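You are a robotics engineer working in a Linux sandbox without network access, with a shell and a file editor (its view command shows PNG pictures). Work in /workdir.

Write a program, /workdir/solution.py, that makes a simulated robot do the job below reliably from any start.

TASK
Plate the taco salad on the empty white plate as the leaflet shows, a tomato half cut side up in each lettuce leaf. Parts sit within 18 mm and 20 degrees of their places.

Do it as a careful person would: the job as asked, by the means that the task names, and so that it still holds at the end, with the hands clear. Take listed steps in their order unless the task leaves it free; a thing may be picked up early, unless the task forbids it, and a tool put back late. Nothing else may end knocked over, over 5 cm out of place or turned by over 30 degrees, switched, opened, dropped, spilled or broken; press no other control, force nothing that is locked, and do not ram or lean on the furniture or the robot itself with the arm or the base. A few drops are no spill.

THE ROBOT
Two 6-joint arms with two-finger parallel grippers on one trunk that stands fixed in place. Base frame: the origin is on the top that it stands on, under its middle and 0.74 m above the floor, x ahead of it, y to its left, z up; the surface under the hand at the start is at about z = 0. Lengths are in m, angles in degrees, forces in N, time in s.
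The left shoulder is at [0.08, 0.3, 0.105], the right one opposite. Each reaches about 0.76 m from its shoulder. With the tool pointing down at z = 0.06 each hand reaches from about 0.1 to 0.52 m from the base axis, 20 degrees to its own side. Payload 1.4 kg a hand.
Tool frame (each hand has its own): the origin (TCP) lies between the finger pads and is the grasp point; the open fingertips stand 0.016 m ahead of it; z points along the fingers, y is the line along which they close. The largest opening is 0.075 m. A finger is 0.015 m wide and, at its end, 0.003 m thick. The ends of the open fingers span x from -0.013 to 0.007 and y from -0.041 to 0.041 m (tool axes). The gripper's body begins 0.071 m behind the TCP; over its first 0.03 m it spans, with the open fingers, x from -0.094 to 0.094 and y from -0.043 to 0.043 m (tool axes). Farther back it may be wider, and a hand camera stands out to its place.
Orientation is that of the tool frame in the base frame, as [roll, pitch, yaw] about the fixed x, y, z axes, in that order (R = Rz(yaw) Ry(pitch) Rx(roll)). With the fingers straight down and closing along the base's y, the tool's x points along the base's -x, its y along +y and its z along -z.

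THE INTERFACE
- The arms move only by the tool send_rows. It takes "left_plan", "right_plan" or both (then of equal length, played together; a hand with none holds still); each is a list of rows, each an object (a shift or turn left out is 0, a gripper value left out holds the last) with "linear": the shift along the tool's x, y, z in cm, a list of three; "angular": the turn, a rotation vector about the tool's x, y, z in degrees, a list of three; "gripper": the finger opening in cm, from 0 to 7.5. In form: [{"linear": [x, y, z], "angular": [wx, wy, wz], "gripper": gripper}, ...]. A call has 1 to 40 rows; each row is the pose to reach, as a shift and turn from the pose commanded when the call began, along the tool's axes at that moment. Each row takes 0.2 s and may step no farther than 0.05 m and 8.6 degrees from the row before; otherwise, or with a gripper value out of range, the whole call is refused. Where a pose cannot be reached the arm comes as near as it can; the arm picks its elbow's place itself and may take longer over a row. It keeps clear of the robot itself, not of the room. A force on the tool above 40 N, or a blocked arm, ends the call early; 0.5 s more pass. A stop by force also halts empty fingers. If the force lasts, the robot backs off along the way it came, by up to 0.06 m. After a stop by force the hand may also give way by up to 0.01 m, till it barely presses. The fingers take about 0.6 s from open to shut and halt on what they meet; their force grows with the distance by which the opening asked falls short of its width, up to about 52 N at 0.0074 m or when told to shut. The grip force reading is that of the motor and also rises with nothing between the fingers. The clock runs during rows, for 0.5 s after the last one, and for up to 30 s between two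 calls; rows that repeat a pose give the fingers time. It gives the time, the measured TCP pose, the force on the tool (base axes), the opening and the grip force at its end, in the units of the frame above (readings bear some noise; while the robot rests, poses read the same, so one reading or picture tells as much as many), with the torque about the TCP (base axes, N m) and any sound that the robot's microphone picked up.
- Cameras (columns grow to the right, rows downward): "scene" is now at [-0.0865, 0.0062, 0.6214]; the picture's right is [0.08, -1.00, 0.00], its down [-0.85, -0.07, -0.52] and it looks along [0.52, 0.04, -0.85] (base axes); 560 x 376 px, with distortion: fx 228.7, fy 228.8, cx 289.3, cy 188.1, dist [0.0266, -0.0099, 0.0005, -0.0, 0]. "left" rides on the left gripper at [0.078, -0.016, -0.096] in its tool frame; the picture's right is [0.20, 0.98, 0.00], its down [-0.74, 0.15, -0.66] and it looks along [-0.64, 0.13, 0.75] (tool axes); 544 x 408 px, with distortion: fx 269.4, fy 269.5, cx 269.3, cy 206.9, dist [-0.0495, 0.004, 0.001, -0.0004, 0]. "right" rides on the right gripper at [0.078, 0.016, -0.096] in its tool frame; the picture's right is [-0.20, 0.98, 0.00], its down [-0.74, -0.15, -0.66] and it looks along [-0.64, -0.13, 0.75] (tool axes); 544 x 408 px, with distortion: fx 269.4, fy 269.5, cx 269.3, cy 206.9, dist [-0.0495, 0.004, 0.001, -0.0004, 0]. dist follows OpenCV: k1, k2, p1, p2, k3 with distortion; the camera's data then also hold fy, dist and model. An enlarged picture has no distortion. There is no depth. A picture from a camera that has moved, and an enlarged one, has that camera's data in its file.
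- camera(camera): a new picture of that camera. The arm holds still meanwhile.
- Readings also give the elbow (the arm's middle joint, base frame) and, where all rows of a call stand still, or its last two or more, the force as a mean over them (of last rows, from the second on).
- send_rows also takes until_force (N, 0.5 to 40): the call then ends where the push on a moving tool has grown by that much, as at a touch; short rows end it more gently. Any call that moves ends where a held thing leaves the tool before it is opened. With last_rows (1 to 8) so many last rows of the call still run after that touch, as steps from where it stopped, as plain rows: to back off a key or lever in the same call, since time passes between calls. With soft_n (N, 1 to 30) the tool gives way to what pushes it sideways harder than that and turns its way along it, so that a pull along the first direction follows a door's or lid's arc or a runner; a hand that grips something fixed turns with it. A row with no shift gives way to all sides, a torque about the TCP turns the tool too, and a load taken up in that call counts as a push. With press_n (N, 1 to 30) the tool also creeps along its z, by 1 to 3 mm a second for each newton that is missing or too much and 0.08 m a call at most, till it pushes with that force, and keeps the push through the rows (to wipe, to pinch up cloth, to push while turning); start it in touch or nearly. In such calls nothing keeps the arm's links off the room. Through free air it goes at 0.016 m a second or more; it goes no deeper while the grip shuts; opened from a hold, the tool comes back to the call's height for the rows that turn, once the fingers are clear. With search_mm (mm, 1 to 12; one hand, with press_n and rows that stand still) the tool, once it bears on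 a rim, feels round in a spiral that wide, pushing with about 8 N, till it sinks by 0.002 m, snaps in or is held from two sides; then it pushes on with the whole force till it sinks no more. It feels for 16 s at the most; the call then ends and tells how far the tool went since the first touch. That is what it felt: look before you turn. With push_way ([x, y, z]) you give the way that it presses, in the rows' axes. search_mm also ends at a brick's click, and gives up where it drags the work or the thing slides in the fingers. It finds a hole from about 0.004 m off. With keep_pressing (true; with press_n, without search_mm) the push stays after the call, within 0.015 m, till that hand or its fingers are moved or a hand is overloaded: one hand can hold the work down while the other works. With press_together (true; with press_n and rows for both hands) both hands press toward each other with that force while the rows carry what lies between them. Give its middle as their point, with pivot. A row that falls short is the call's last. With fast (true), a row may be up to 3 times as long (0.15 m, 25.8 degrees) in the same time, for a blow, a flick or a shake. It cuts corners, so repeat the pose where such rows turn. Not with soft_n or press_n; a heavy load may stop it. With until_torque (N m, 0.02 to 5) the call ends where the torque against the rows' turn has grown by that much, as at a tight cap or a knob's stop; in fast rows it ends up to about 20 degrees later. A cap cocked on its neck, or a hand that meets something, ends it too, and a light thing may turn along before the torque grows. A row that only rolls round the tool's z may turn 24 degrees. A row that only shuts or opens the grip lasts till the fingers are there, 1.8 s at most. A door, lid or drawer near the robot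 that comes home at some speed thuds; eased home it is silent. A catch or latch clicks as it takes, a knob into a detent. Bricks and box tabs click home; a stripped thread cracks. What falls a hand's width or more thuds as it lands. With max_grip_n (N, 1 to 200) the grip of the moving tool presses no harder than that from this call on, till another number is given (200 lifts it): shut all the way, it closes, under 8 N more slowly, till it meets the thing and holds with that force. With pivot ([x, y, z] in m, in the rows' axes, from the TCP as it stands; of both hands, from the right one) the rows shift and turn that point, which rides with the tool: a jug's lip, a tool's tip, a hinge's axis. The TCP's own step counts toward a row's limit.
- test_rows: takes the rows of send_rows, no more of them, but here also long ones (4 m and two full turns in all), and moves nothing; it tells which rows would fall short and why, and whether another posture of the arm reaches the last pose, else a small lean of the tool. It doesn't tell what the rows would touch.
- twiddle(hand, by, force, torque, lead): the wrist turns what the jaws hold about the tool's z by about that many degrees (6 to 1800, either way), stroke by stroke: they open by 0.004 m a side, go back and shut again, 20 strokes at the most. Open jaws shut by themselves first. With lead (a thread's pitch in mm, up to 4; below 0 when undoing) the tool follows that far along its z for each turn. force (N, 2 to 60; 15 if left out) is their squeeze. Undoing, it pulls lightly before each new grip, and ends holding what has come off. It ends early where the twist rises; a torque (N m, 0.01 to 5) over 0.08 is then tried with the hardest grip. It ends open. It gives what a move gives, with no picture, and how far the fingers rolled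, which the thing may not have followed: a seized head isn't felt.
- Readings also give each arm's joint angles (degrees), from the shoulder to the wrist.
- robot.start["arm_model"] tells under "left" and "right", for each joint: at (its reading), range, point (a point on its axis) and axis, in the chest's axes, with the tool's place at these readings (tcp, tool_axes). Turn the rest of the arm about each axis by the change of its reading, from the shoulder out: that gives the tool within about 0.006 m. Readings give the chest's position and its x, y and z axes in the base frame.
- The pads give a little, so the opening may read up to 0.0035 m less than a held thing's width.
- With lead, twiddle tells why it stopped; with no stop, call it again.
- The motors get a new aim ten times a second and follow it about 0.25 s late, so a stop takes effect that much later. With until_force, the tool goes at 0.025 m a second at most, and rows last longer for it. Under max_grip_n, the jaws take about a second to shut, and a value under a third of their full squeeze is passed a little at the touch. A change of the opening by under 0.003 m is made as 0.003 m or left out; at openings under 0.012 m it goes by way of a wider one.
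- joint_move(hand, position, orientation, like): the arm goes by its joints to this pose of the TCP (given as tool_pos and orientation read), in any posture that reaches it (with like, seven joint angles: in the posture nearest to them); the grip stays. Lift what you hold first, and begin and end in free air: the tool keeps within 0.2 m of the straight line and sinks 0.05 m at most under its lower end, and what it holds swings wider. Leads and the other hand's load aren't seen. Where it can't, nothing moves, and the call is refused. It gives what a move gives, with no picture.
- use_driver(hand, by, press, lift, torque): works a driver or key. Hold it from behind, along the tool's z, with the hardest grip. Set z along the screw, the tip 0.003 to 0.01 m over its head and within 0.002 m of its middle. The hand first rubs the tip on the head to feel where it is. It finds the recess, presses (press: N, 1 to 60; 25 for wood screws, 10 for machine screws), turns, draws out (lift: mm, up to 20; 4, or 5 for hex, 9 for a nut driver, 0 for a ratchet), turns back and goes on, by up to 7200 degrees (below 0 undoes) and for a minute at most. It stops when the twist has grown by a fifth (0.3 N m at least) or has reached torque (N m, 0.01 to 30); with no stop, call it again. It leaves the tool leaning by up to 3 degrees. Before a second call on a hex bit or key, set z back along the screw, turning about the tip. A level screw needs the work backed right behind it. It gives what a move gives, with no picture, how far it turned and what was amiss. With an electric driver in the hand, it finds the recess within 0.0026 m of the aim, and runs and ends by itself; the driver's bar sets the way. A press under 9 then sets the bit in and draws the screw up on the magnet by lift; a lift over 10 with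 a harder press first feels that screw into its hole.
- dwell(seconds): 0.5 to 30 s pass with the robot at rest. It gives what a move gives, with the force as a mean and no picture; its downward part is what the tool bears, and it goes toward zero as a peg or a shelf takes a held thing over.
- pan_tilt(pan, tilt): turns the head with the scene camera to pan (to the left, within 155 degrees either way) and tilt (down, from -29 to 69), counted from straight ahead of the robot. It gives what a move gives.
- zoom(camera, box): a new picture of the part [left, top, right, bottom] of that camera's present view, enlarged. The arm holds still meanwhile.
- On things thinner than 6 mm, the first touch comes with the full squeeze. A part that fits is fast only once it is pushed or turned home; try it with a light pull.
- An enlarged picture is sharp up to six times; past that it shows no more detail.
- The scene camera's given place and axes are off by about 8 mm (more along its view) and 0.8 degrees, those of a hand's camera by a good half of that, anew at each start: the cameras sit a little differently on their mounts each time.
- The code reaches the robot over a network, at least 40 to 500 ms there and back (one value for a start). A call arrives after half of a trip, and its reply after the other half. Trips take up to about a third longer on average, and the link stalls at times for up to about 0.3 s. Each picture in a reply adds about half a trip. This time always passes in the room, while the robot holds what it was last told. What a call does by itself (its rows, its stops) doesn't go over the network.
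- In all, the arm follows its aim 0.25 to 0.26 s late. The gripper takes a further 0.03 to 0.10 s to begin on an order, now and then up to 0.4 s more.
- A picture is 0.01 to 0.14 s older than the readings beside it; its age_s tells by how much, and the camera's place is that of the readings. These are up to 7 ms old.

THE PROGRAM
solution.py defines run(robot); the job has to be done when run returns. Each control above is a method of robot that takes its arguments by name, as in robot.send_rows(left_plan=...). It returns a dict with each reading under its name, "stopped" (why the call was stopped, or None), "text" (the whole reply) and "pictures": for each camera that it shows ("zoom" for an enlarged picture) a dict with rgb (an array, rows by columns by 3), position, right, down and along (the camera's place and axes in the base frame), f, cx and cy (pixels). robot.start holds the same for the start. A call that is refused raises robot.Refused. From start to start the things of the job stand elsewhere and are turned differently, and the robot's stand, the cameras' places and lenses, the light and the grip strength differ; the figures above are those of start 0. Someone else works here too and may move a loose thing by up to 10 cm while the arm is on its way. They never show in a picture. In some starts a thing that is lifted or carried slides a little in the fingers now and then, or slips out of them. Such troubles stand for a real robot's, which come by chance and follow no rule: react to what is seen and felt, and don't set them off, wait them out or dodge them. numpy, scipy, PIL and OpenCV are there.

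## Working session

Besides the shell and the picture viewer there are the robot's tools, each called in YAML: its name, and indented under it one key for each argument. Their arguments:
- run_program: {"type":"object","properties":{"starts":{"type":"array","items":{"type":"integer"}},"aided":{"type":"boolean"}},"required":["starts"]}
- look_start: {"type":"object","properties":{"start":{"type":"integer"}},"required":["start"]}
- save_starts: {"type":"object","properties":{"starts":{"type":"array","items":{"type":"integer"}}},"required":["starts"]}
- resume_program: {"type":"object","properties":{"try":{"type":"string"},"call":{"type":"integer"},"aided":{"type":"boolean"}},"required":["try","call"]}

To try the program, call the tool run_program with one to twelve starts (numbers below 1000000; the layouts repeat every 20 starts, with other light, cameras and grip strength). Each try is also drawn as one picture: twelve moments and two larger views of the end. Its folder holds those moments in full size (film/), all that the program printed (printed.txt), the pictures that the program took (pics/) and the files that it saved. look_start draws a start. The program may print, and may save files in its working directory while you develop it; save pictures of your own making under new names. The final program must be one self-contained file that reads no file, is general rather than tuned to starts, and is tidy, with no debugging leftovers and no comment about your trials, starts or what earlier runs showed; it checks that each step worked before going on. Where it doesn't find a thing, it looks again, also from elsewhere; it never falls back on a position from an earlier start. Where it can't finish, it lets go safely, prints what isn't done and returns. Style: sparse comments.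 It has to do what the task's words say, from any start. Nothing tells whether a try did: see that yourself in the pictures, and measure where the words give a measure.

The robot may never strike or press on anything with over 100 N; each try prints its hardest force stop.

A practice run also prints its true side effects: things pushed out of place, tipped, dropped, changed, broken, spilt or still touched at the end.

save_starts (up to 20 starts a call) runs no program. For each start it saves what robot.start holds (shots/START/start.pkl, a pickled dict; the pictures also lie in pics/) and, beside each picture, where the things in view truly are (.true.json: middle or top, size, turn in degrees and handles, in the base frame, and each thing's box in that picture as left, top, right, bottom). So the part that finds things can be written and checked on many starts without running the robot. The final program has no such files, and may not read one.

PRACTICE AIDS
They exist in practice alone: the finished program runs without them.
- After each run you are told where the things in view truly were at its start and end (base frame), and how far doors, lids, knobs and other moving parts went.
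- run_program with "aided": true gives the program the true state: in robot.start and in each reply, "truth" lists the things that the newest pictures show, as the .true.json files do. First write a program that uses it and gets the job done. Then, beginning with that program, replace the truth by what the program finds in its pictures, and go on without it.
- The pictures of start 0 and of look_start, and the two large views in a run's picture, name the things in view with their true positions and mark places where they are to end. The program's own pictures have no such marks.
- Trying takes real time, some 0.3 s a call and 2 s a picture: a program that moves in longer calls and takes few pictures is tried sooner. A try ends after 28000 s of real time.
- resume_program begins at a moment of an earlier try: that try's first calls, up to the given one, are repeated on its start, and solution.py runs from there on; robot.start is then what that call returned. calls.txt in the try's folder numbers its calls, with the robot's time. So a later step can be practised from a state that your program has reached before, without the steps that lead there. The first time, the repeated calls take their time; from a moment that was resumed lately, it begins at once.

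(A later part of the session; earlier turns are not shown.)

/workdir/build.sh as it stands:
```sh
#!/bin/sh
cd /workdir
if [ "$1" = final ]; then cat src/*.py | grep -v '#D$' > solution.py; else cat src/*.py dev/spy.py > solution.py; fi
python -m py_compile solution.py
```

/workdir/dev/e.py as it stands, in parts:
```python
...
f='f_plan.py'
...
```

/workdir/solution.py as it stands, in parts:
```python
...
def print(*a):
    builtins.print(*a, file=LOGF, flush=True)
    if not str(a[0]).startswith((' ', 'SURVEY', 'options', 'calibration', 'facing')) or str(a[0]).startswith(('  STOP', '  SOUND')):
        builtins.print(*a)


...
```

run_program:
  starts: [87,97,82,93,80,91,71,73,85,62,77,79]
  aided: true

```text
start 87: the program ran to its end; ended at 676 s after 439 calls; force stops 0; side effects: none; picture: runs/081_start87/film.png
truly, at the start (base frame, m): serving plate middle [0.341, 0.055, 0.012], turned -85.0 degrees; filled tortilla bowl middle [0.444, 0.404, 0.034], turned 55.0 degrees; salsa pot middle [0.171, 0.352, 0.015], turned -179.0 degrees; sour cream pot middle [0.246, 0.298, 0.022], turned 31.0 degrees; lettuce leaf middle [0.201, -0.167, 0.014], turned 138.0 degrees; vine tomato half middle [0.488, -0.364, 0.008], turned 77.0 degrees; lettuce leaf middle [0.312, -0.183, 0.018], turned 140.0 degrees; vine tomato half middle [0.378, -0.326, 0.015], turned 93.0 degrees; lettuce leaf middle [0.474, -0.245, 0.018], turned -156.0 degrees; vine tomato half middle [0.367, -0.273, 0.015], turned -90.0 degrees; lime wedge middle [0.313, -0.303, 0.019], turned -90.0 degrees; lime wedge middle [0.258, -0.303, 0.019], turned -84.0 degrees; prep board middle [0.36, 0.329, 0.004], turned -91.0 degrees; prep board middle [0.351, -0.243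, 0.004], turned -90.0 degrees; checked tea towel middle [0.367, 0.585, 0.024], its own corners [[0.404, 0.534, 0.001], [0.246, 0.602, 0.001], [0.293, 0.518, 0.001], [0.553, 0.649, 0.001]], 17% lying open; plating leaflet middle [0.627, 0.04, 0.133], turned -93.0 degrees
truly, at the end (base frame, m): serving plate middle [0.341, 0.055, 0.012], turned -85.0 degrees; filled tortilla bowl middle [0.341, 0.059, 0.033], turned -88.0 degrees; salsa pot middle [0.257, 0.088, 0.021], turned 22.0 degrees; sour cream pot middle [0.258, 0.016, 0.021], turned -177.0 degrees; lettuce leaf middle [0.433, 0.056, 0.017], turned 93.0 degrees; vine tomato half middle [0.377, 0.147, 0.018], turned 138.0 degrees; lettuce leaf middle [0.378, -0.026, 0.017], turned 23.0 degrees; vine tomato half middle [0.436, 0.057, 0.017], turned -174.0 degrees; lettuce leaf middle [0.376, 0.143, 0.017], turned -21.0 degrees; vine tomato half middle [0.377, -0.026, 0.017], turned -78.0 degrees; lime wedge middle [0.304, 0.139, 0.018], turned 26.0 degrees; lime wedge middle [0.306, -0.028, 0.018], turned 157.0 degrees; checked tea towel middle [0.367, 0.585, 0.024], its own corners [[0.404, 0.534, 0.001], [0.246, 0.602, 0.001], [0.293, 0.518, 0.001], [0.553, 0.649, 0.001]], 17% lying open
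  STOP 120 stopped in row 1 (left hand): the held thing left the tool; the commanded pose is now the measured one
  STOP 150 stopped in row 1 (right hand): the held thing left the tool; the commanded pose is now the measured one
The taco salad is plated.
FINAL tries {} cpu 41
SCORE bow4/2 lea1/3 lea4/1 lea4/1 tom4 tom8t9 tom4 sou2 sal4 lim2/1 lim3/2

start 97: the program ran to its end; ended at 838 s after 653 calls; force stops 0; side effects: none; picture: runs/081_start97/film.png
truly, at the start (base frame, m): serving plate middle [0.351, 0.103, 0.012], turned -89.0 degrees; filled tortilla bowl middle [0.416, 0.478, 0.033], turned -74.0 degrees; salsa pot middle [0.166, 0.307, 0.015], turned 120.0 degrees; sour cream pot middle [0.246, 0.312, 0.022], turned 126.0 degrees; lettuce leaf middle [0.244, -0.091, 0.018], turned 4.0 degrees; vine tomato half middle [0.357, -0.294, 0.015], turned 80.0 degrees; lettuce leaf middle [0.35, -0.14, 0.018], turned -91.0 degrees; vine tomato half middle [0.476, -0.266, 0.015], turned -135.0 degrees; lettuce leaf middle [0.447, -0.14, 0.018], turned 175.0 degrees; vine tomato half middle [0.417, -0.268, 0.015], turned -71.0 degrees; lime wedge middle [0.311, -0.255, 0.019], turned -90.0 degrees; lime wedge middle [0.256, -0.255, 0.019], turned -84.0 degrees; prep board middle [0.35, 0.375, 0.004], turned -90.0 degrees; prep board middle [0.35, -0.195, 0.004], turned -90.0 degrees; plating leaflet middle [0.614, 0.097, 0.133], turned -90.0 degrees; checked tea towel middle [0.367, 0.635, 0.024], its own corners [[0.404, 0.584, 0.001], [0.246, 0.652, 0.001], [0.293, 0.568, 0.001], [0.553, 0.699, 0.001]], 17% lying open
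truly, at the end (base frame, m): serving plate middle [0.351, 0.103, 0.012], turned -89.0 degrees; filled tortilla bowl middle [0.345, 0.103, 0.033], turned -84.0 degrees; salsa pot middle [0.268, 0.143, 0.021], turned -79.0 degrees; sour cream pot middle [0.224, 0.212, 0.024], turned 49.0 degrees; lettuce leaf middle [0.441, 0.101, 0.017], turned -89.0 degrees; vine tomato half middle [0.391, 0.192, 0.017], turned 145.0 degrees; lettuce leaf middle [0.383, 0.014, 0.017], turned -162.0 degrees; vine tomato half middle [0.44, 0.097, 0.017], turned -53.0 degrees; lettuce leaf middle [0.39, 0.19, 0.017], turned -25.0 degrees; vine tomato half middle [0.383, 0.014, 0.017], turned -35.0 degrees; lime wedge middle [0.31, 0.021, 0.018], turned 154.0 degrees; lime wedge middle [0.314, 0.189, 0.018], turned 24.0 degrees; checked tea towel middle [0.367, 0.635, 0.024], its own corners [[0.404, 0.584, 0.001], [0.246, 0.652, 0.001], [0.293, 0.568, 0.001], [0.553, 0.699, 0.001]], 17% lying open; prep board middle [0.35, 0.375, 0.004], turned -90.0 degrees
  STOP 52 stopped in row 1 (left hand): the held thing left the tool; the commanded pose is now the measured one
  STOP 244 stopped in row 1 (right hand): the held thing left the tool; the commanded pose is now the measured one
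  STOP 338 stopped in row 20 (left hand): the held thing left the tool; the commanded pose is now the measured one
the sour cream slipped; looking again
the fingers missed the salsa; looking again
Not done: sour cream at -156 degrees
FINAL tries {('sour cream', -156): 5, ('salsa', 156): 2.0} cpu 72
SCORE bow6/6 lea2/1 lea6/-3 lea5/-4 tom6 tom8 tom5 sou152t38 sal3 lim4/-1 lim3/-1

start 82: the program ran to its end; ended at 681 s after 453 calls; force stops 0; side effects: none; picture: runs/081_start82/film.png
truly, at the start (base frame, m): serving plate middle [0.322, 0.01, 0.012], turned -89.0 degrees; filled tortilla bowl middle [0.476, 0.364, 0.034], turned 172.0 degrees; salsa pot middle [0.255, 0.32, 0.022], turned 162.0 degrees; sour cream pot middle [0.263, 0.237, 0.022], turned -111.0 degrees; lettuce leaf middle [0.267, -0.24, 0.018], turned -86.0 degrees; vine tomato half middle [0.459, -0.42, 0.01], turned -119.0 degrees; lettuce leaf middle [0.35, -0.24, 0.018], turned -91.0 degrees; vine tomato half middle [0.405, -0.375, 0.015], turned -90.0 degrees; lettuce leaf middle [0.455, -0.235, 0.018], turned 31.0 degrees; vine tomato half middle [0.467, -0.338, 0.015], turned 28.0 degrees; lime wedge middle [0.173, -0.238, 0.012], turned 116.0 degrees; lime wedge middle [0.256, -0.355, 0.019], turned -84.0 degrees; prep board middle [0.377, 0.291, 0.004], turned -87.0 degrees; prep board middle [0.35, -0.295, 0.004], turned -90.0 degrees; checked tea towel middle [0.367, 0.535, 0.024], its own corners [[0.404, 0.484, 0.001], [0.246, 0.552, 0.001], [0.293, 0.468, 0.001], [0.553, 0.599, 0.001]], 17% lying open; plating leaflet middle [0.628, 0.004, 0.133], turned -90.0 degrees
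truly, at the end (base frame, m): serving plate middle [0.322, 0.01, 0.012], turned -89.0 degrees; filled tortilla bowl middle [0.321, 0.009, 0.033], turned -91.0 degrees; salsa pot middle [0.238, 0.047, 0.021], turned -100.0 degrees; sour cream pot middle [0.24, -0.027, 0.021], turned 112.0 degrees; lettuce leaf middle [0.36, 0.098, 0.017], turned -26.0 degrees; vine tomato half middle [0.362, 0.098, 0.017], turned 81.0 degrees; lettuce leaf middle [0.355, -0.08, 0.017], turned -160.0 degrees; vine tomato half middle [0.416, 0.01, 0.017], turned -125.0 degrees; lettuce leaf middle [0.415, 0.007, 0.017], turned 89.0 degrees; vine tomato half middle [0.355, -0.082, 0.017], turned -107.0 degrees; lime wedge middle [0.282, -0.073, 0.018], turned 153.0 degrees; lime wedge middle [0.289, 0.093, 0.018], turned 22.0 degrees; checked tea towel middle [0.367, 0.535, 0.024], its own corners [[0.404, 0.484, 0.001], [0.246, 0.552, 0.001], [0.293, 0.468, 0.001], [0.553, 0.599, 0.001]], 17% lying open
  STOP 55 stopped in row 5 (left hand): the held thing left the tool; the commanded pose is now the measured one
  STOP 272 stopped in row 1 (right hand): the held thing left the tool; the commanded pose is now the measured one
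  STOP 329 stopped in row 7 (left hand): the held thing left the tool; the commanded pose is now the measured one
the salsa slipped; looking again
The taco salad is plated.
FINAL tries {('salsa', 156): 2.0} cpu 44
SCORE bow1/-1 lea4/-1 lea5/-4 lea6/-2 tom3 tom7 tom8 sou1 sal1 lim5/-3 lim2/-2

start 93: the program ran to its end; ended at 914 s after 505 calls; force stops 0; side effects: none; picture: runs/081_start93/film.png
truly, at the start (base frame, m): serving plate middle [0.286, 0.154, 0.012], turned -92.0 degrees; filled tortilla bowl middle [0.443, 0.448, 0.033], turned -85.0 degrees; salsa pot middle [0.198, 0.358, 0.022], turned 83.0 degrees; sour cream pot middle [0.262, 0.369, 0.022], turned -84.0 degrees; lettuce leaf middle [0.174, -0.079, 0.018], turned 151.0 degrees; vine tomato half middle [0.414, -0.194, 0.015], turned 105.0 degrees; lettuce leaf middle [0.3, -0.09, 0.018], turned -91.0 degrees; vine tomato half middle [0.404, -0.252, 0.015], turned 6.0 degrees; lettuce leaf middle [0.33, -0.266, 0.016], turned 106.0 degrees; vine tomato half middle [0.315, -0.175, 0.015], turned -90.0 degrees; lime wedge middle [0.261, -0.205, 0.019], turned -90.0 degrees; lime wedge middle [0.206, -0.205, 0.019], turned -84.0 degrees; prep board middle [0.305, 0.418, 0.004], turned -90.0 degrees; prep board middle [0.3, -0.145, 0.004], turned -90.0 degrees; plating leaflet middle [0.565, 0.116, 0.133], turned -93.0 degrees; checked tea towel middle [0.317, 0.685, 0.024], its own corners [[0.354, 0.634, 0.001], [0.196, 0.702, 0.001], [0.243, 0.618, 0.001], [0.503, 0.749, 0.001]], 17% lying open
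truly, at the end (base frame, m): serving plate middle [0.286, 0.154, 0.012], turned -92.0 degrees; filled tortilla bowl middle [0.289, 0.155, 0.033], turned -85.0 degrees; salsa pot middle [0.197, 0.186, 0.021], turned 86.0 degrees; sour cream pot middle [0.202, 0.112, 0.021], turned 71.0 degrees; lettuce leaf middle [0.38, 0.157, 0.017], turned 93.0 degrees; vine tomato half middle [0.383, 0.158, 0.017], turned 153.0 degrees; lettuce leaf middle [0.323, 0.072, 0.017], turned -156.0 degrees; vine tomato half middle [0.319, 0.245, 0.017], turned 18.0 degrees; lettuce leaf middle [0.316, 0.243, 0.017], turned 162.0 degrees; vine tomato half middle [0.321, 0.071, 0.017], turned 12.0 degrees; lime wedge middle [0.251, 0.069, 0.018], turned 158.0 degrees; lime wedge middle [0.24, 0.231, 0.018], turned 29.0 degrees; checked tea towel middle [0.317, 0.685, 0.024], its own corners [[0.354, 0.634, 0.001], [0.196, 0.702, 0.001], [0.243, 0.618, 0.001], [0.503, 0.749, 0.001]], 17% lying open; prep board middle [0.305, 0.418, 0.004], turned -90.0 degrees
  STOP 195 stopped in row 1 (left hand): the held thing left the tool; the commanded pose is now the measured one
The taco salad is plated.
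FINAL tries {} cpu 56
SCORE bow3/5 lea4/3 lea6/4 lea4/2 tom7 tom7 tom2 sou5 sal8 lim9/4 lim4/3

start 80: the program ran to its end; ended at 672 s after 430 calls; force stops 0; side effects: none; picture: runs/081_start80/film.png
truly, at the start (base frame, m): serving plate middle [0.356, -0.005, 0.012], turned -93.0 degrees; filled tortilla bowl middle [0.444, 0.346, 0.034], turned -146.0 degrees; salsa pot middle [0.308, 0.285, 0.022], turned 76.0 degrees; sour cream pot middle [0.167, 0.245, 0.015], turned -65.0 degrees; lettuce leaf middle [0.235, -0.225, 0.018], turned 86.0 degrees; vine tomato half middle [0.488, -0.391, 0.011], turned 99.0 degrees; lettuce leaf middle [0.3, -0.225, 0.018], turned -93.0 degrees; vine tomato half middle [0.413, -0.346, 0.015], turned 135.0 degrees; lettuce leaf middle [0.433, -0.24, 0.018], turned -96.0 degrees; lime wedge middle [0.311, -0.355, 0.019], turned -90.0 degrees; lime wedge middle [0.256, -0.355, 0.019], turned -84.0 degrees; prep board middle [0.352, 0.29, 0.004], turned -96.0 degrees; prep board middle [0.35, -0.295, 0.004], turned -90.0 degrees; checked tea towel middle [0.367, 0.535, 0.024], its own corners [[0.404, 0.484, 0.001], [0.246, 0.552, 0.001], [0.293, 0.468, 0.001], [0.553, 0.599, 0.001]], 17% lying open; plating leaflet middle [0.625, 0.0, 0.133], turned -90.0 degrees
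truly, at the end (base frame, m): serving plate middle [0.356, -0.005, 0.012], turned -93.0 degrees; filled tortilla bowl middle [0.355, -0.005, 0.033], turned -90.0 degrees; salsa pot middle [0.273, 0.031, 0.021], turned -123.0 degrees; sour cream pot middle [0.274, -0.044, 0.021], turned 131.0 degrees; lettuce leaf middle [0.394, 0.084, 0.017], turned 162.0 degrees; vine tomato half middle [0.392, 0.082, 0.017], turned 169.0 degrees; lettuce leaf middle [0.452, -0.007, 0.017], turned 90.0 degrees; vine tomato half middle [0.391, -0.092, 0.017], turned 175.0 degrees; lettuce leaf middle [0.391, -0.093, 0.017], turned -159.0 degrees; vine tomato half middle [0.454, -0.007, 0.017], turned -163.0 degrees; lime wedge middle [0.322, 0.077, 0.018], turned 25.0 degrees; lime wedge middle [0.319, -0.088, 0.018], turned 154.0 degrees; checked tea towel middle [0.367, 0.535, 0.024], its own corners [[0.404, 0.484, 0.001], [0.246, 0.552, 0.001], [0.293, 0.468, 0.001], [0.553, 0.599, 0.001]], 17% lying open
  STOP 55 stopped in row 1 (left hand): the held thing left the tool; the commanded pose is now the measured one
The taco salad is plated.
FINAL tries {} cpu 42
SCORE bow1/0 lea5/0 lea6/4 lea4/-1 tom7 tom3 tom3 sou2 sal1 lim4/0 lim2/-1

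start 91: the program ran to its end; ended at 716 s after 434 calls; force stops 0; side effects: none; picture: runs/081_start91/film.png
truly, at the start (base frame, m): serving plate middle [0.297, 0.003, 0.012], turned 91.0 degrees; filled tortilla bowl middle [0.344, 0.375, 0.034], turned -28.0 degrees; salsa pot middle [0.199, 0.296, 0.015], turned 155.0 degrees; sour cream pot middle [0.26, 0.244, 0.022], turned 76.0 degrees; lettuce leaf middle [0.164, -0.198, 0.011], turned -23.0 degrees; vine tomato half middle [0.386, -0.374, 0.015], turned 148.0 degrees; lettuce leaf middle [0.265, -0.237, 0.018], turned -85.0 degrees; vine tomato half middle [0.487, -0.26, 0.011], turned -80.0 degrees; lettuce leaf middle [0.471, -0.4, 0.018], turned 81.0 degrees; vine tomato half middle [0.403, -0.258, 0.015], turned -93.0 degrees; lime wedge middle [0.311, -0.355, 0.019], turned -90.0 degrees; lime wedge middle [0.256, -0.355, 0.019], turned -84.0 degrees; prep board middle [0.355, 0.28, 0.004], turned -99.0 degrees; prep board middle [0.35, -0.295, 0.004], turned -90.0 degrees; checked tea towel middle [0.367, 0.535, 0.024], its own corners [[0.404, 0.484, 0.001], [0.246, 0.552, 0.001], [0.293, 0.468, 0.001], [0.553, 0.599, 0.001]], 17% lying open; plating leaflet middle [0.622, 0.005, 0.133], turned -90.0 degrees
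truly, at the end (base frame, m): serving plate middle [0.297, 0.003, 0.012], turned 91.0 degrees; filled tortilla bowl middle [0.293, 0.007, 0.033], turned -90.0 degrees; salsa pot middle [0.213, 0.038, 0.021], turned 69.0 degrees; sour cream pot middle [0.213, -0.034, 0.021], turned -124.0 degrees; lettuce leaf middle [0.39, 0.003, 0.017], turned -91.0 degrees; vine tomato half middle [0.392, 0.002, 0.017], turned -101.0 degrees; lettuce leaf middle [0.331, -0.085, 0.017], turned -159.0 degrees; vine tomato half middle [0.334, 0.089, 0.017], turned -2.0 degrees; lettuce leaf middle [0.332, 0.093, 0.017], turned 160.0 degrees; vine tomato half middle [0.332, -0.087, 0.017], turned -53.0 degrees; lime wedge middle [0.26, -0.082, 0.018], turned 156.0 degrees; lime wedge middle [0.261, 0.088, 0.018], turned 24.0 degrees; checked tea towel middle [0.367, 0.535, 0.024], its own corners [[0.404, 0.484, 0.001], [0.246, 0.552, 0.001], [0.293, 0.468, 0.001], [0.553, 0.599, 0.001]], 17% lying open
The taco salad is plated.
FINAL tries {} cpu 40
SCORE bow6/0 lea2/-1 lea6/2 lea4/-1 tom4 tom3 tom6 sou1 sal2 lim4/-1 lim3/1

start 71: the program ran to its end; ended at 674 s after 452 calls; force stops 0; side effects: none; picture: runs/081_start71/film.png
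truly, at the start (base frame, m): serving plate middle [0.297, 0.003, 0.012], turned 91.0 degrees; filled tortilla bowl middle [0.344, 0.375, 0.034], turned -28.0 degrees; salsa pot middle [0.199, 0.296, 0.015], turned 155.0 degrees; sour cream pot middle [0.26, 0.244, 0.022], turned 76.0 degrees; lettuce leaf middle [0.164, -0.198, 0.011], turned -23.0 degrees; vine tomato half middle [0.386, -0.374, 0.015], turned 148.0 degrees; lettuce leaf middle [0.265, -0.237, 0.018], turned -85.0 degrees; vine tomato half middle [0.487, -0.26, 0.011], turned -80.0 degrees; lettuce leaf middle [0.471, -0.4, 0.018], turned 81.0 degrees; vine tomato half middle [0.403, -0.258, 0.015], turned -93.0 degrees; lime wedge middle [0.311, -0.355, 0.019], turned -90.0 degrees; lime wedge middle [0.256, -0.355, 0.019], turned -84.0 degrees; prep board middle [0.355, 0.28, 0.004], turned -99.0 degrees; prep board middle [0.35, -0.295, 0.004], turned -90.0 degrees; checked tea towel middle [0.367, 0.535, 0.024], its own corners [[0.404, 0.484, 0.001], [0.246, 0.552, 0.001], [0.293, 0.468, 0.001], [0.553, 0.599, 0.001]], 17% lying open; plating leaflet middle [0.622, 0.005, 0.133], turned -90.0 degrees
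truly, at the end (base frame, m): serving plate middle [0.297, 0.003, 0.012], turned 91.0 degrees; filled tortilla bowl middle [0.294, 0.008, 0.033], turned -91.0 degrees; salsa pot middle [0.213, 0.04, 0.021], turned -68.0 degrees; sour cream pot middle [0.213, -0.036, 0.021], turned -146.0 degrees; lettuce leaf middle [0.33, -0.082, 0.017], turned 24.0 degrees; vine tomato half middle [0.391, 0.003, 0.017], turned -106.0 degrees; lettuce leaf middle [0.389, 0.005, 0.017], turned -90.0 degrees; vine tomato half middle [0.332, 0.093, 0.017], turned -8.0 degrees; lettuce leaf middle [0.331, 0.096, 0.017], turned 155.0 degrees; vine tomato half middle [0.329, -0.085, 0.017], turned -58.0 degrees; lime wedge middle [0.257, -0.077, 0.018], turned 156.0 degrees; lime wedge middle [0.258, 0.087, 0.018], turned 26.0 degrees; checked tea towel middle [0.367, 0.535, 0.024], its own corners [[0.404, 0.484, 0.001], [0.246, 0.552, 0.001], [0.293, 0.468, 0.001], [0.553, 0.599, 0.001]], 17% lying open
the leaf is not where it was; looking again
The taco salad is plated.
FINAL tries {('leaf', -68): 1.4} cpu 41
SCORE bow6/-1 lea2/0 lea9/-3 lea1/2 tom3 tom6 tom4 sou2 sal1 lim2/1 lim3/1

start 73: the program ran to its end; ended at 947 s after 569 calls; force stops 0; side effects: none; picture: runs/081_start73/film.png
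truly, at the start (base frame, m): serving plate middle [0.286, 0.154, 0.012], turned -92.0 degrees; filled tortilla bowl middle [0.443, 0.448, 0.033], turned -85.0 degrees; salsa pot middle [0.198, 0.358, 0.022], turned 83.0 degrees; sour cream pot middle [0.262, 0.369, 0.022], turned -84.0 degrees; lettuce leaf middle [0.174, -0.079, 0.018], turned 151.0 degrees; vine tomato half middle [0.414, -0.194, 0.015], turned 105.0 degrees; lettuce leaf middle [0.3, -0.09, 0.018], turned -91.0 degrees; vine tomato half middle [0.404, -0.252, 0.015], turned 6.0 degrees; lettuce leaf middle [0.33, -0.266, 0.016], turned 106.0 degrees; vine tomato half middle [0.315, -0.175, 0.015], turned -90.0 degrees; lime wedge middle [0.261, -0.205, 0.019], turned -90.0 degrees; lime wedge middle [0.206, -0.205, 0.019], turned -84.0 degrees; prep board middle [0.305, 0.418, 0.004], turned -90.0 degrees; prep board middle [0.3, -0.145, 0.004], turned -90.0 degrees; plating leaflet middle [0.565, 0.116, 0.133], turned -93.0 degrees; checked tea towel middle [0.317, 0.685, 0.024], its own corners [[0.354, 0.634, 0.001], [0.196, 0.702, 0.001], [0.243, 0.618, 0.001], [0.503, 0.749, 0.001]], 17% lying open
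truly, at the end (base frame, m): serving plate middle [0.286, 0.154, 0.012], turned -92.0 degrees; filled tortilla bowl middle [0.29, 0.156, 0.033], turned -85.0 degrees; salsa pot middle [0.201, 0.186, 0.021], turned -5.0 degrees; sour cream pot middle [0.201, 0.112, 0.021], turned 88.0 degrees; lettuce leaf middle [0.313, 0.237, 0.017], turned 168.0 degrees; vine tomato half middle [0.377, 0.159, 0.017], turned -116.0 degrees; lettuce leaf middle [0.322, 0.069, 0.017], turned -158.0 degrees; vine tomato half middle [0.313, 0.239, 0.017], turned -144.0 degrees; lettuce leaf middle [0.378, 0.16, 0.017], turned 97.0 degrees; vine tomato half middle [0.321, 0.07, 0.017], turned 104.0 degrees; lime wedge middle [0.249, 0.07, 0.018], turned 159.0 degrees; lime wedge middle [0.241, 0.232, 0.018], turned 30.0 degrees; checked tea towel middle [0.317, 0.685, 0.024], its own corners [[0.354, 0.634, 0.001], [0.196, 0.702, 0.001], [0.243, 0.618, 0.001], [0.503, 0.749, 0.001]], 17% lying open; prep board middle [0.305, 0.418, 0.004], turned -90.0 degrees
  STOP 235 stopped in row 1 (left hand): the held thing left the tool; the commanded pose is now the measured one
The taco salad is plated.
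FINAL tries {('tomato', 68): 1.4} cpu 63
SCORE bow4/5 lea6/7 lea7/10 lea2/0 tom5 tom7 tom1 sou5 sal5 lim8/5 lim2/4

start 85: the program ran to its end; ended at 710 s after 428 calls; force stops 0; side effects: none; picture: runs/081_start85/film.png
truly, at the start (base frame, m): serving plate middle [0.303, 0.099, 0.012], turned 173.0 degrees; filled tortilla bowl middle [0.444, 0.371, 0.034], turned -4.0 degrees; salsa pot middle [0.318, 0.32, 0.022], turned 16.0 degrees; sour cream pot middle [0.21, 0.354, 0.02], turned 154.0 degrees; lettuce leaf middle [0.256, -0.145, 0.018], turned -169.0 degrees; vine tomato half middle [0.461, -0.257, 0.015], turned 78.0 degrees; lettuce leaf middle [0.347, -0.252, 0.018], turned -4.0 degrees; vine tomato half middle [0.337, -0.32, 0.01], turned -75.0 degrees; lettuce leaf middle [0.475, -0.195, 0.018], turned 172.0 degrees; vine tomato half middle [0.457, -0.318, 0.011], turned 35.0 degrees; lime wedge middle [0.171, -0.126, 0.012], turned 72.0 degrees; lime wedge middle [0.256, -0.255, 0.019], turned -84.0 degrees; prep board middle [0.35, 0.375, 0.004], turned -90.0 degrees; prep board middle [0.35, -0.195, 0.004], turned -90.0 degrees; plating leaflet middle [0.626, 0.088, 0.133], turned -88.0 degrees; checked tea towel middle [0.367, 0.635, 0.024], its own corners [[0.404, 0.584, 0.001], [0.246, 0.652, 0.001], [0.293, 0.568, 0.001], [0.553, 0.699, 0.001]], 17% lying open
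truly, at the end (base frame, m): serving plate middle [0.303, 0.099, 0.012], turned 173.0 degrees; filled tortilla bowl middle [0.301, 0.095, 0.033], turned -85.0 degrees; salsa pot middle [0.219, 0.133, 0.021], turned 138.0 degrees; sour cream pot middle [0.223, 0.056, 0.021], turned 19.0 degrees; lettuce leaf middle [0.334, 0.191, 0.017], turned 162.0 degrees; vine tomato half middle [0.338, 0.011, 0.017], turned 14.0 degrees; lettuce leaf middle [0.341, 0.01, 0.017], turned 21.0 degrees; vine tomato half middle [0.392, 0.1, 0.017], turned -21.0 degrees; lettuce leaf middle [0.394, 0.1, 0.017], turned -89.0 degrees; vine tomato half middle [0.334, 0.188, 0.017], turned -165.0 degrees; lime wedge middle [0.261, 0.179, 0.018], turned 30.0 degrees; lime wedge middle [0.268, 0.013, 0.018], turned 160.0 degrees; checked tea towel middle [0.367, 0.635, 0.024], its own corners [[0.404, 0.584, 0.001], [0.246, 0.652, 0.001], [0.293, 0.568, 0.001], [0.553, 0.699, 0.001]], 17% lying open; prep board middle [0.35, 0.375, 0.004], turned -90.0 degrees
The taco salad is plated.
FINAL tries {} cpu 41
SCORE bow4/5 lea1/1 lea8/4 lea6/-1 tom2 tom6 tom4 sou7 sal3 lim4/5 lim5/5

start 62: the program ran to its end; ended at 936 s after 475 calls; force stops 0; side effects: none; picture: runs/081_start62/film.png
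truly, at the start (base frame, m): serving plate middle [0.322, 0.01, 0.012], turned -89.0 degrees; filled tortilla bowl middle [0.476, 0.364, 0.034], turned 172.0 degrees; salsa pot middle [0.255, 0.32, 0.022], turned 162.0 degrees; sour cream pot middle [0.263, 0.237, 0.022], turned -111.0 degrees; lettuce leaf middle [0.267, -0.24, 0.018], turned -86.0 degrees; vine tomato half middle [0.459, -0.42, 0.01], turned -119.0 degrees; lettuce leaf middle [0.35, -0.24, 0.018], turned -91.0 degrees; vine tomato half middle [0.405, -0.375, 0.015], turned -90.0 degrees; lettuce leaf middle [0.455, -0.235, 0.018], turned 31.0 degrees; vine tomato half middle [0.467, -0.338, 0.015], turned 28.0 degrees; lime wedge middle [0.173, -0.238, 0.012], turned 116.0 degrees; lime wedge middle [0.256, -0.355, 0.019], turned -84.0 degrees; prep board middle [0.377, 0.291, 0.004], turned -87.0 degrees; prep board middle [0.35, -0.295, 0.004], turned -90.0 degrees; checked tea towel middle [0.367, 0.535, 0.024], its own corners [[0.404, 0.484, 0.001], [0.246, 0.552, 0.001], [0.293, 0.468, 0.001], [0.553, 0.599, 0.001]], 17% lying open; plating leaflet middle [0.628, 0.004, 0.133], turned -90.0 degrees
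truly, at the end (base frame, m): serving plate middle [0.322, 0.01, 0.012], turned -89.0 degrees; filled tortilla bowl middle [0.321, 0.008, 0.033], turned -90.0 degrees; salsa pot middle [0.238, 0.044, 0.021], turned -61.0 degrees; sour cream pot middle [0.239, -0.029, 0.021], turned 41.0 degrees; lettuce leaf middle [0.361, 0.097, 0.017], turned -21.0 degrees; vine tomato half middle [0.36, 0.095, 0.017], turned 77.0 degrees; lettuce leaf middle [0.354, -0.08, 0.017], turned -162.0 degrees; vine tomato half middle [0.414, 0.008, 0.017], turned 2.0 degrees; lettuce leaf middle [0.415, 0.008, 0.017], turned 89.0 degrees; vine tomato half middle [0.354, -0.081, 0.017], turned -56.0 degrees; lime wedge middle [0.284, -0.074, 0.018], turned 157.0 degrees; lime wedge middle [0.292, 0.091, 0.018], turned 22.0 degrees; checked tea towel middle [0.367, 0.535, 0.024], its own corners [[0.404, 0.484, 0.001], [0.246, 0.552, 0.001], [0.293, 0.468, 0.001], [0.553, 0.599, 0.001]], 17% lying open
  STOP 64 stopped in row 4 (left hand): the held thing left the tool; the commanded pose is now the measured one
  STOP 85 stopped in row 1 (left hand): the held thing left the tool; the commanded pose is now the measured one
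the fingers missed the bowl; looking again
  STOP 108 stopped in row 14 (right hand): the held thing left the tool; the commanded pose is now the measured one
the bowl slipped; looking again
  STOP 319 stopped in row 8 (right hand): the held thing left the tool; the commanded pose is now the measured one
The taco salad is plated.
FINAL tries {('bowl', None): 3.2} cpu 47
SCORE bow2/0 lea3/-1 lea6/1 lea6/-4 tom2 tom4 tom7 sou2 sal3 lim9/-3 lim2/2

start 77: the program ran to its end; ended at 777 s after 496 calls; force stops 0; side effects: none; picture: runs/081_start77/film.png
truly, at the start (base frame, m): serving plate middle [0.351, 0.103, 0.012], turned -89.0 degrees; filled tortilla bowl middle [0.416, 0.478, 0.033], turned -74.0 degrees; salsa pot middle [0.166, 0.307, 0.015], turned 120.0 degrees; sour cream pot middle [0.246, 0.312, 0.022], turned 126.0 degrees; lettuce leaf middle [0.244, -0.091, 0.018], turned 4.0 degrees; vine tomato half middle [0.357, -0.294, 0.015], turned 80.0 degrees; lettuce leaf middle [0.35, -0.14, 0.018], turned -91.0 degrees; vine tomato half middle [0.476, -0.266, 0.015], turned -135.0 degrees; lettuce leaf middle [0.447, -0.14, 0.018], turned 175.0 degrees; vine tomato half middle [0.417, -0.268, 0.015], turned -71.0 degrees; lime wedge middle [0.311, -0.255, 0.019], turned -90.0 degrees; lime wedge middle [0.256, -0.255, 0.019], turned -84.0 degrees; prep board middle [0.35, 0.375, 0.004], turned -90.0 degrees; prep board middle [0.35, -0.195, 0.004], turned -90.0 degrees; plating leaflet middle [0.614, 0.097, 0.133], turned -90.0 degrees; checked tea towel middle [0.367, 0.635, 0.024], its own corners [[0.404, 0.584, 0.001], [0.246, 0.652, 0.001], [0.293, 0.568, 0.001], [0.553, 0.699, 0.001]], 17% lying open
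truly, at the end (base frame, m): serving plate middle [0.351, 0.103, 0.012], turned -89.0 degrees; filled tortilla bowl middle [0.35, 0.099, 0.033], turned -94.0 degrees; salsa pot middle [0.271, 0.142, 0.021], turned -72.0 degrees; sour cream pot middle [0.268, 0.067, 0.021], turned -21.0 degrees; lettuce leaf middle [0.388, 0.185, 0.017], turned -25.0 degrees; vine tomato half middle [0.387, 0.185, 0.017], turned 80.0 degrees; lettuce leaf middle [0.442, 0.1, 0.017], turned -89.0 degrees; vine tomato half middle [0.444, 0.097, 0.017], turned -121.0 degrees; lettuce leaf middle [0.383, 0.016, 0.017], turned -165.0 degrees; vine tomato half middle [0.383, 0.014, 0.017], turned -42.0 degrees; lime wedge middle [0.308, 0.025, 0.018], turned 150.0 degrees; lime wedge middle [0.315, 0.189, 0.018], turned 22.0 degrees; checked tea towel middle [0.367, 0.635, 0.024], its own corners [[0.404, 0.584, 0.001], [0.246, 0.652, 0.001], [0.293, 0.568, 0.001], [0.553, 0.699, 0.001]], 17% lying open; prep board middle [0.35, 0.375, 0.004], turned -90.0 degrees
  STOP 117 stopped in row 1 (left hand): the held thing left the tool; the commanded pose is now the measured one
  STOP 147 stopped in row 1 (right hand): the held thing left the tool; the commanded pose is now the measured one
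  STOP 178 stopped in row 1 (right hand): the held thing left the tool; the commanded pose is now the measured one
  STOP 250 stopped in row 1 (right hand): the held thing left the tool; the commanded pose is now the measured one
  STOP 280 stopped in row 1 (right hand): the held thing left the tool; the commanded pose is now the measured one
  STOP 314 stopped in row 1 (left hand): the held thing left the tool; the commanded pose is now the measured one
The taco salad is plated.
FINAL tries {} cpu 45
SCORE bow4/-4 lea3/1 lea4/-3 lea3/-7 tom6 tom3 tom5 sou1 sal4 lim4/-3 lim6/-5

start 79: the program ran to its end; ended at 730 s after 529 calls; force stops 0; side effects: none; picture: runs/081_start79/film.png
truly, at the start (base frame, m): serving plate middle [0.272, 0.004, 0.012], turned -88.0 degrees; filled tortilla bowl middle [0.371, 0.349, 0.034], turned 101.0 degrees; salsa pot middle [0.246, 0.296, 0.022], turned 62.0 degrees; sour cream pot middle [0.236, 0.214, 0.022], turned -49.0 degrees; lettuce leaf middle [0.2, -0.284, 0.018], turned 23.0 degrees; vine tomato half middle [0.375, -0.334, 0.015], turned 5.0 degrees; lettuce leaf middle [0.302, -0.243, 0.018], turned -91.0 degrees; vine tomato half middle [0.4, -0.387, 0.015], turned 173.0 degrees; lettuce leaf middle [0.385, -0.244, 0.018], turned -96.0 degrees; vine tomato half middle [0.312, -0.397, 0.015], turned -84.0 degrees; lime wedge middle [0.263, -0.358, 0.019], turned -90.0 degrees; lime wedge middle [0.208, -0.358, 0.019], turned -84.0 degrees; prep board middle [0.296, 0.282, 0.004], turned -93.0 degrees; prep board middle [0.302, -0.298, 0.004], turned -90.0 degrees; checked tea towel middle [0.317, 0.535, 0.024], its own corners [[0.354, 0.484, 0.001], [0.196, 0.552, 0.001], [0.243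, 0.468, 0.001], [0.503, 0.599, 0.001]], 17% lying open; plating leaflet middle [0.548, -0.007, 0.133], turned -89.0 degrees
truly, at the end (base frame, m): serving plate middle [0.272, 0.004, 0.012], turned -88.0 degrees; filled tortilla bowl middle [0.274, -0.004, 0.033], turned -93.0 degrees; salsa pot middle [0.189, 0.04, 0.021], turned -154.0 degrees; sour cream pot middle [0.187, -0.035, 0.021], turned 94.0 degrees; lettuce leaf middle [0.308, -0.085, 0.017], turned 22.0 degrees; vine tomato half middle [0.309, -0.085, 0.017], turned -115.0 degrees; lettuce leaf middle [0.309, 0.092, 0.017], turned -24.0 degrees; vine tomato half middle [0.369, 0.001, 0.017], turned -89.0 degrees; lettuce leaf middle [0.366, 0.003, 0.017], turned -92.0 degrees; vine tomato half middle [0.311, 0.091, 0.017], turned -4.0 degrees; lime wedge middle [0.237, 0.087, 0.018], turned 21.0 degrees; lime wedge middle [0.232, -0.075, 0.018], turned 154.0 degrees; checked tea towel middle [0.317, 0.535, 0.024], its own corners [[0.354, 0.484, 0.001], [0.196, 0.552, 0.001], [0.243, 0.468, 0.001], [0.503, 0.599, 0.001]], 17% lying open
  STOP 58 stopped in row 5 (left hand): the held thing left the tool; the commanded pose is now the measured one
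the fingers missed the bowl; looking again
  STOP 112 stopped in row 1 (left hand): the held thing left the tool; the commanded pose is now the measured one
The taco salad is plated.
FINAL tries {('bowl', None): 1.4, ('leaf', -68): 1.4} cpu 46
SCORE bow8/-3 lea3/-2 lea5/-2 lea5/0 tom7 tom6 tom5 sou3 sal1 lim3/-4 lim4/-1
```

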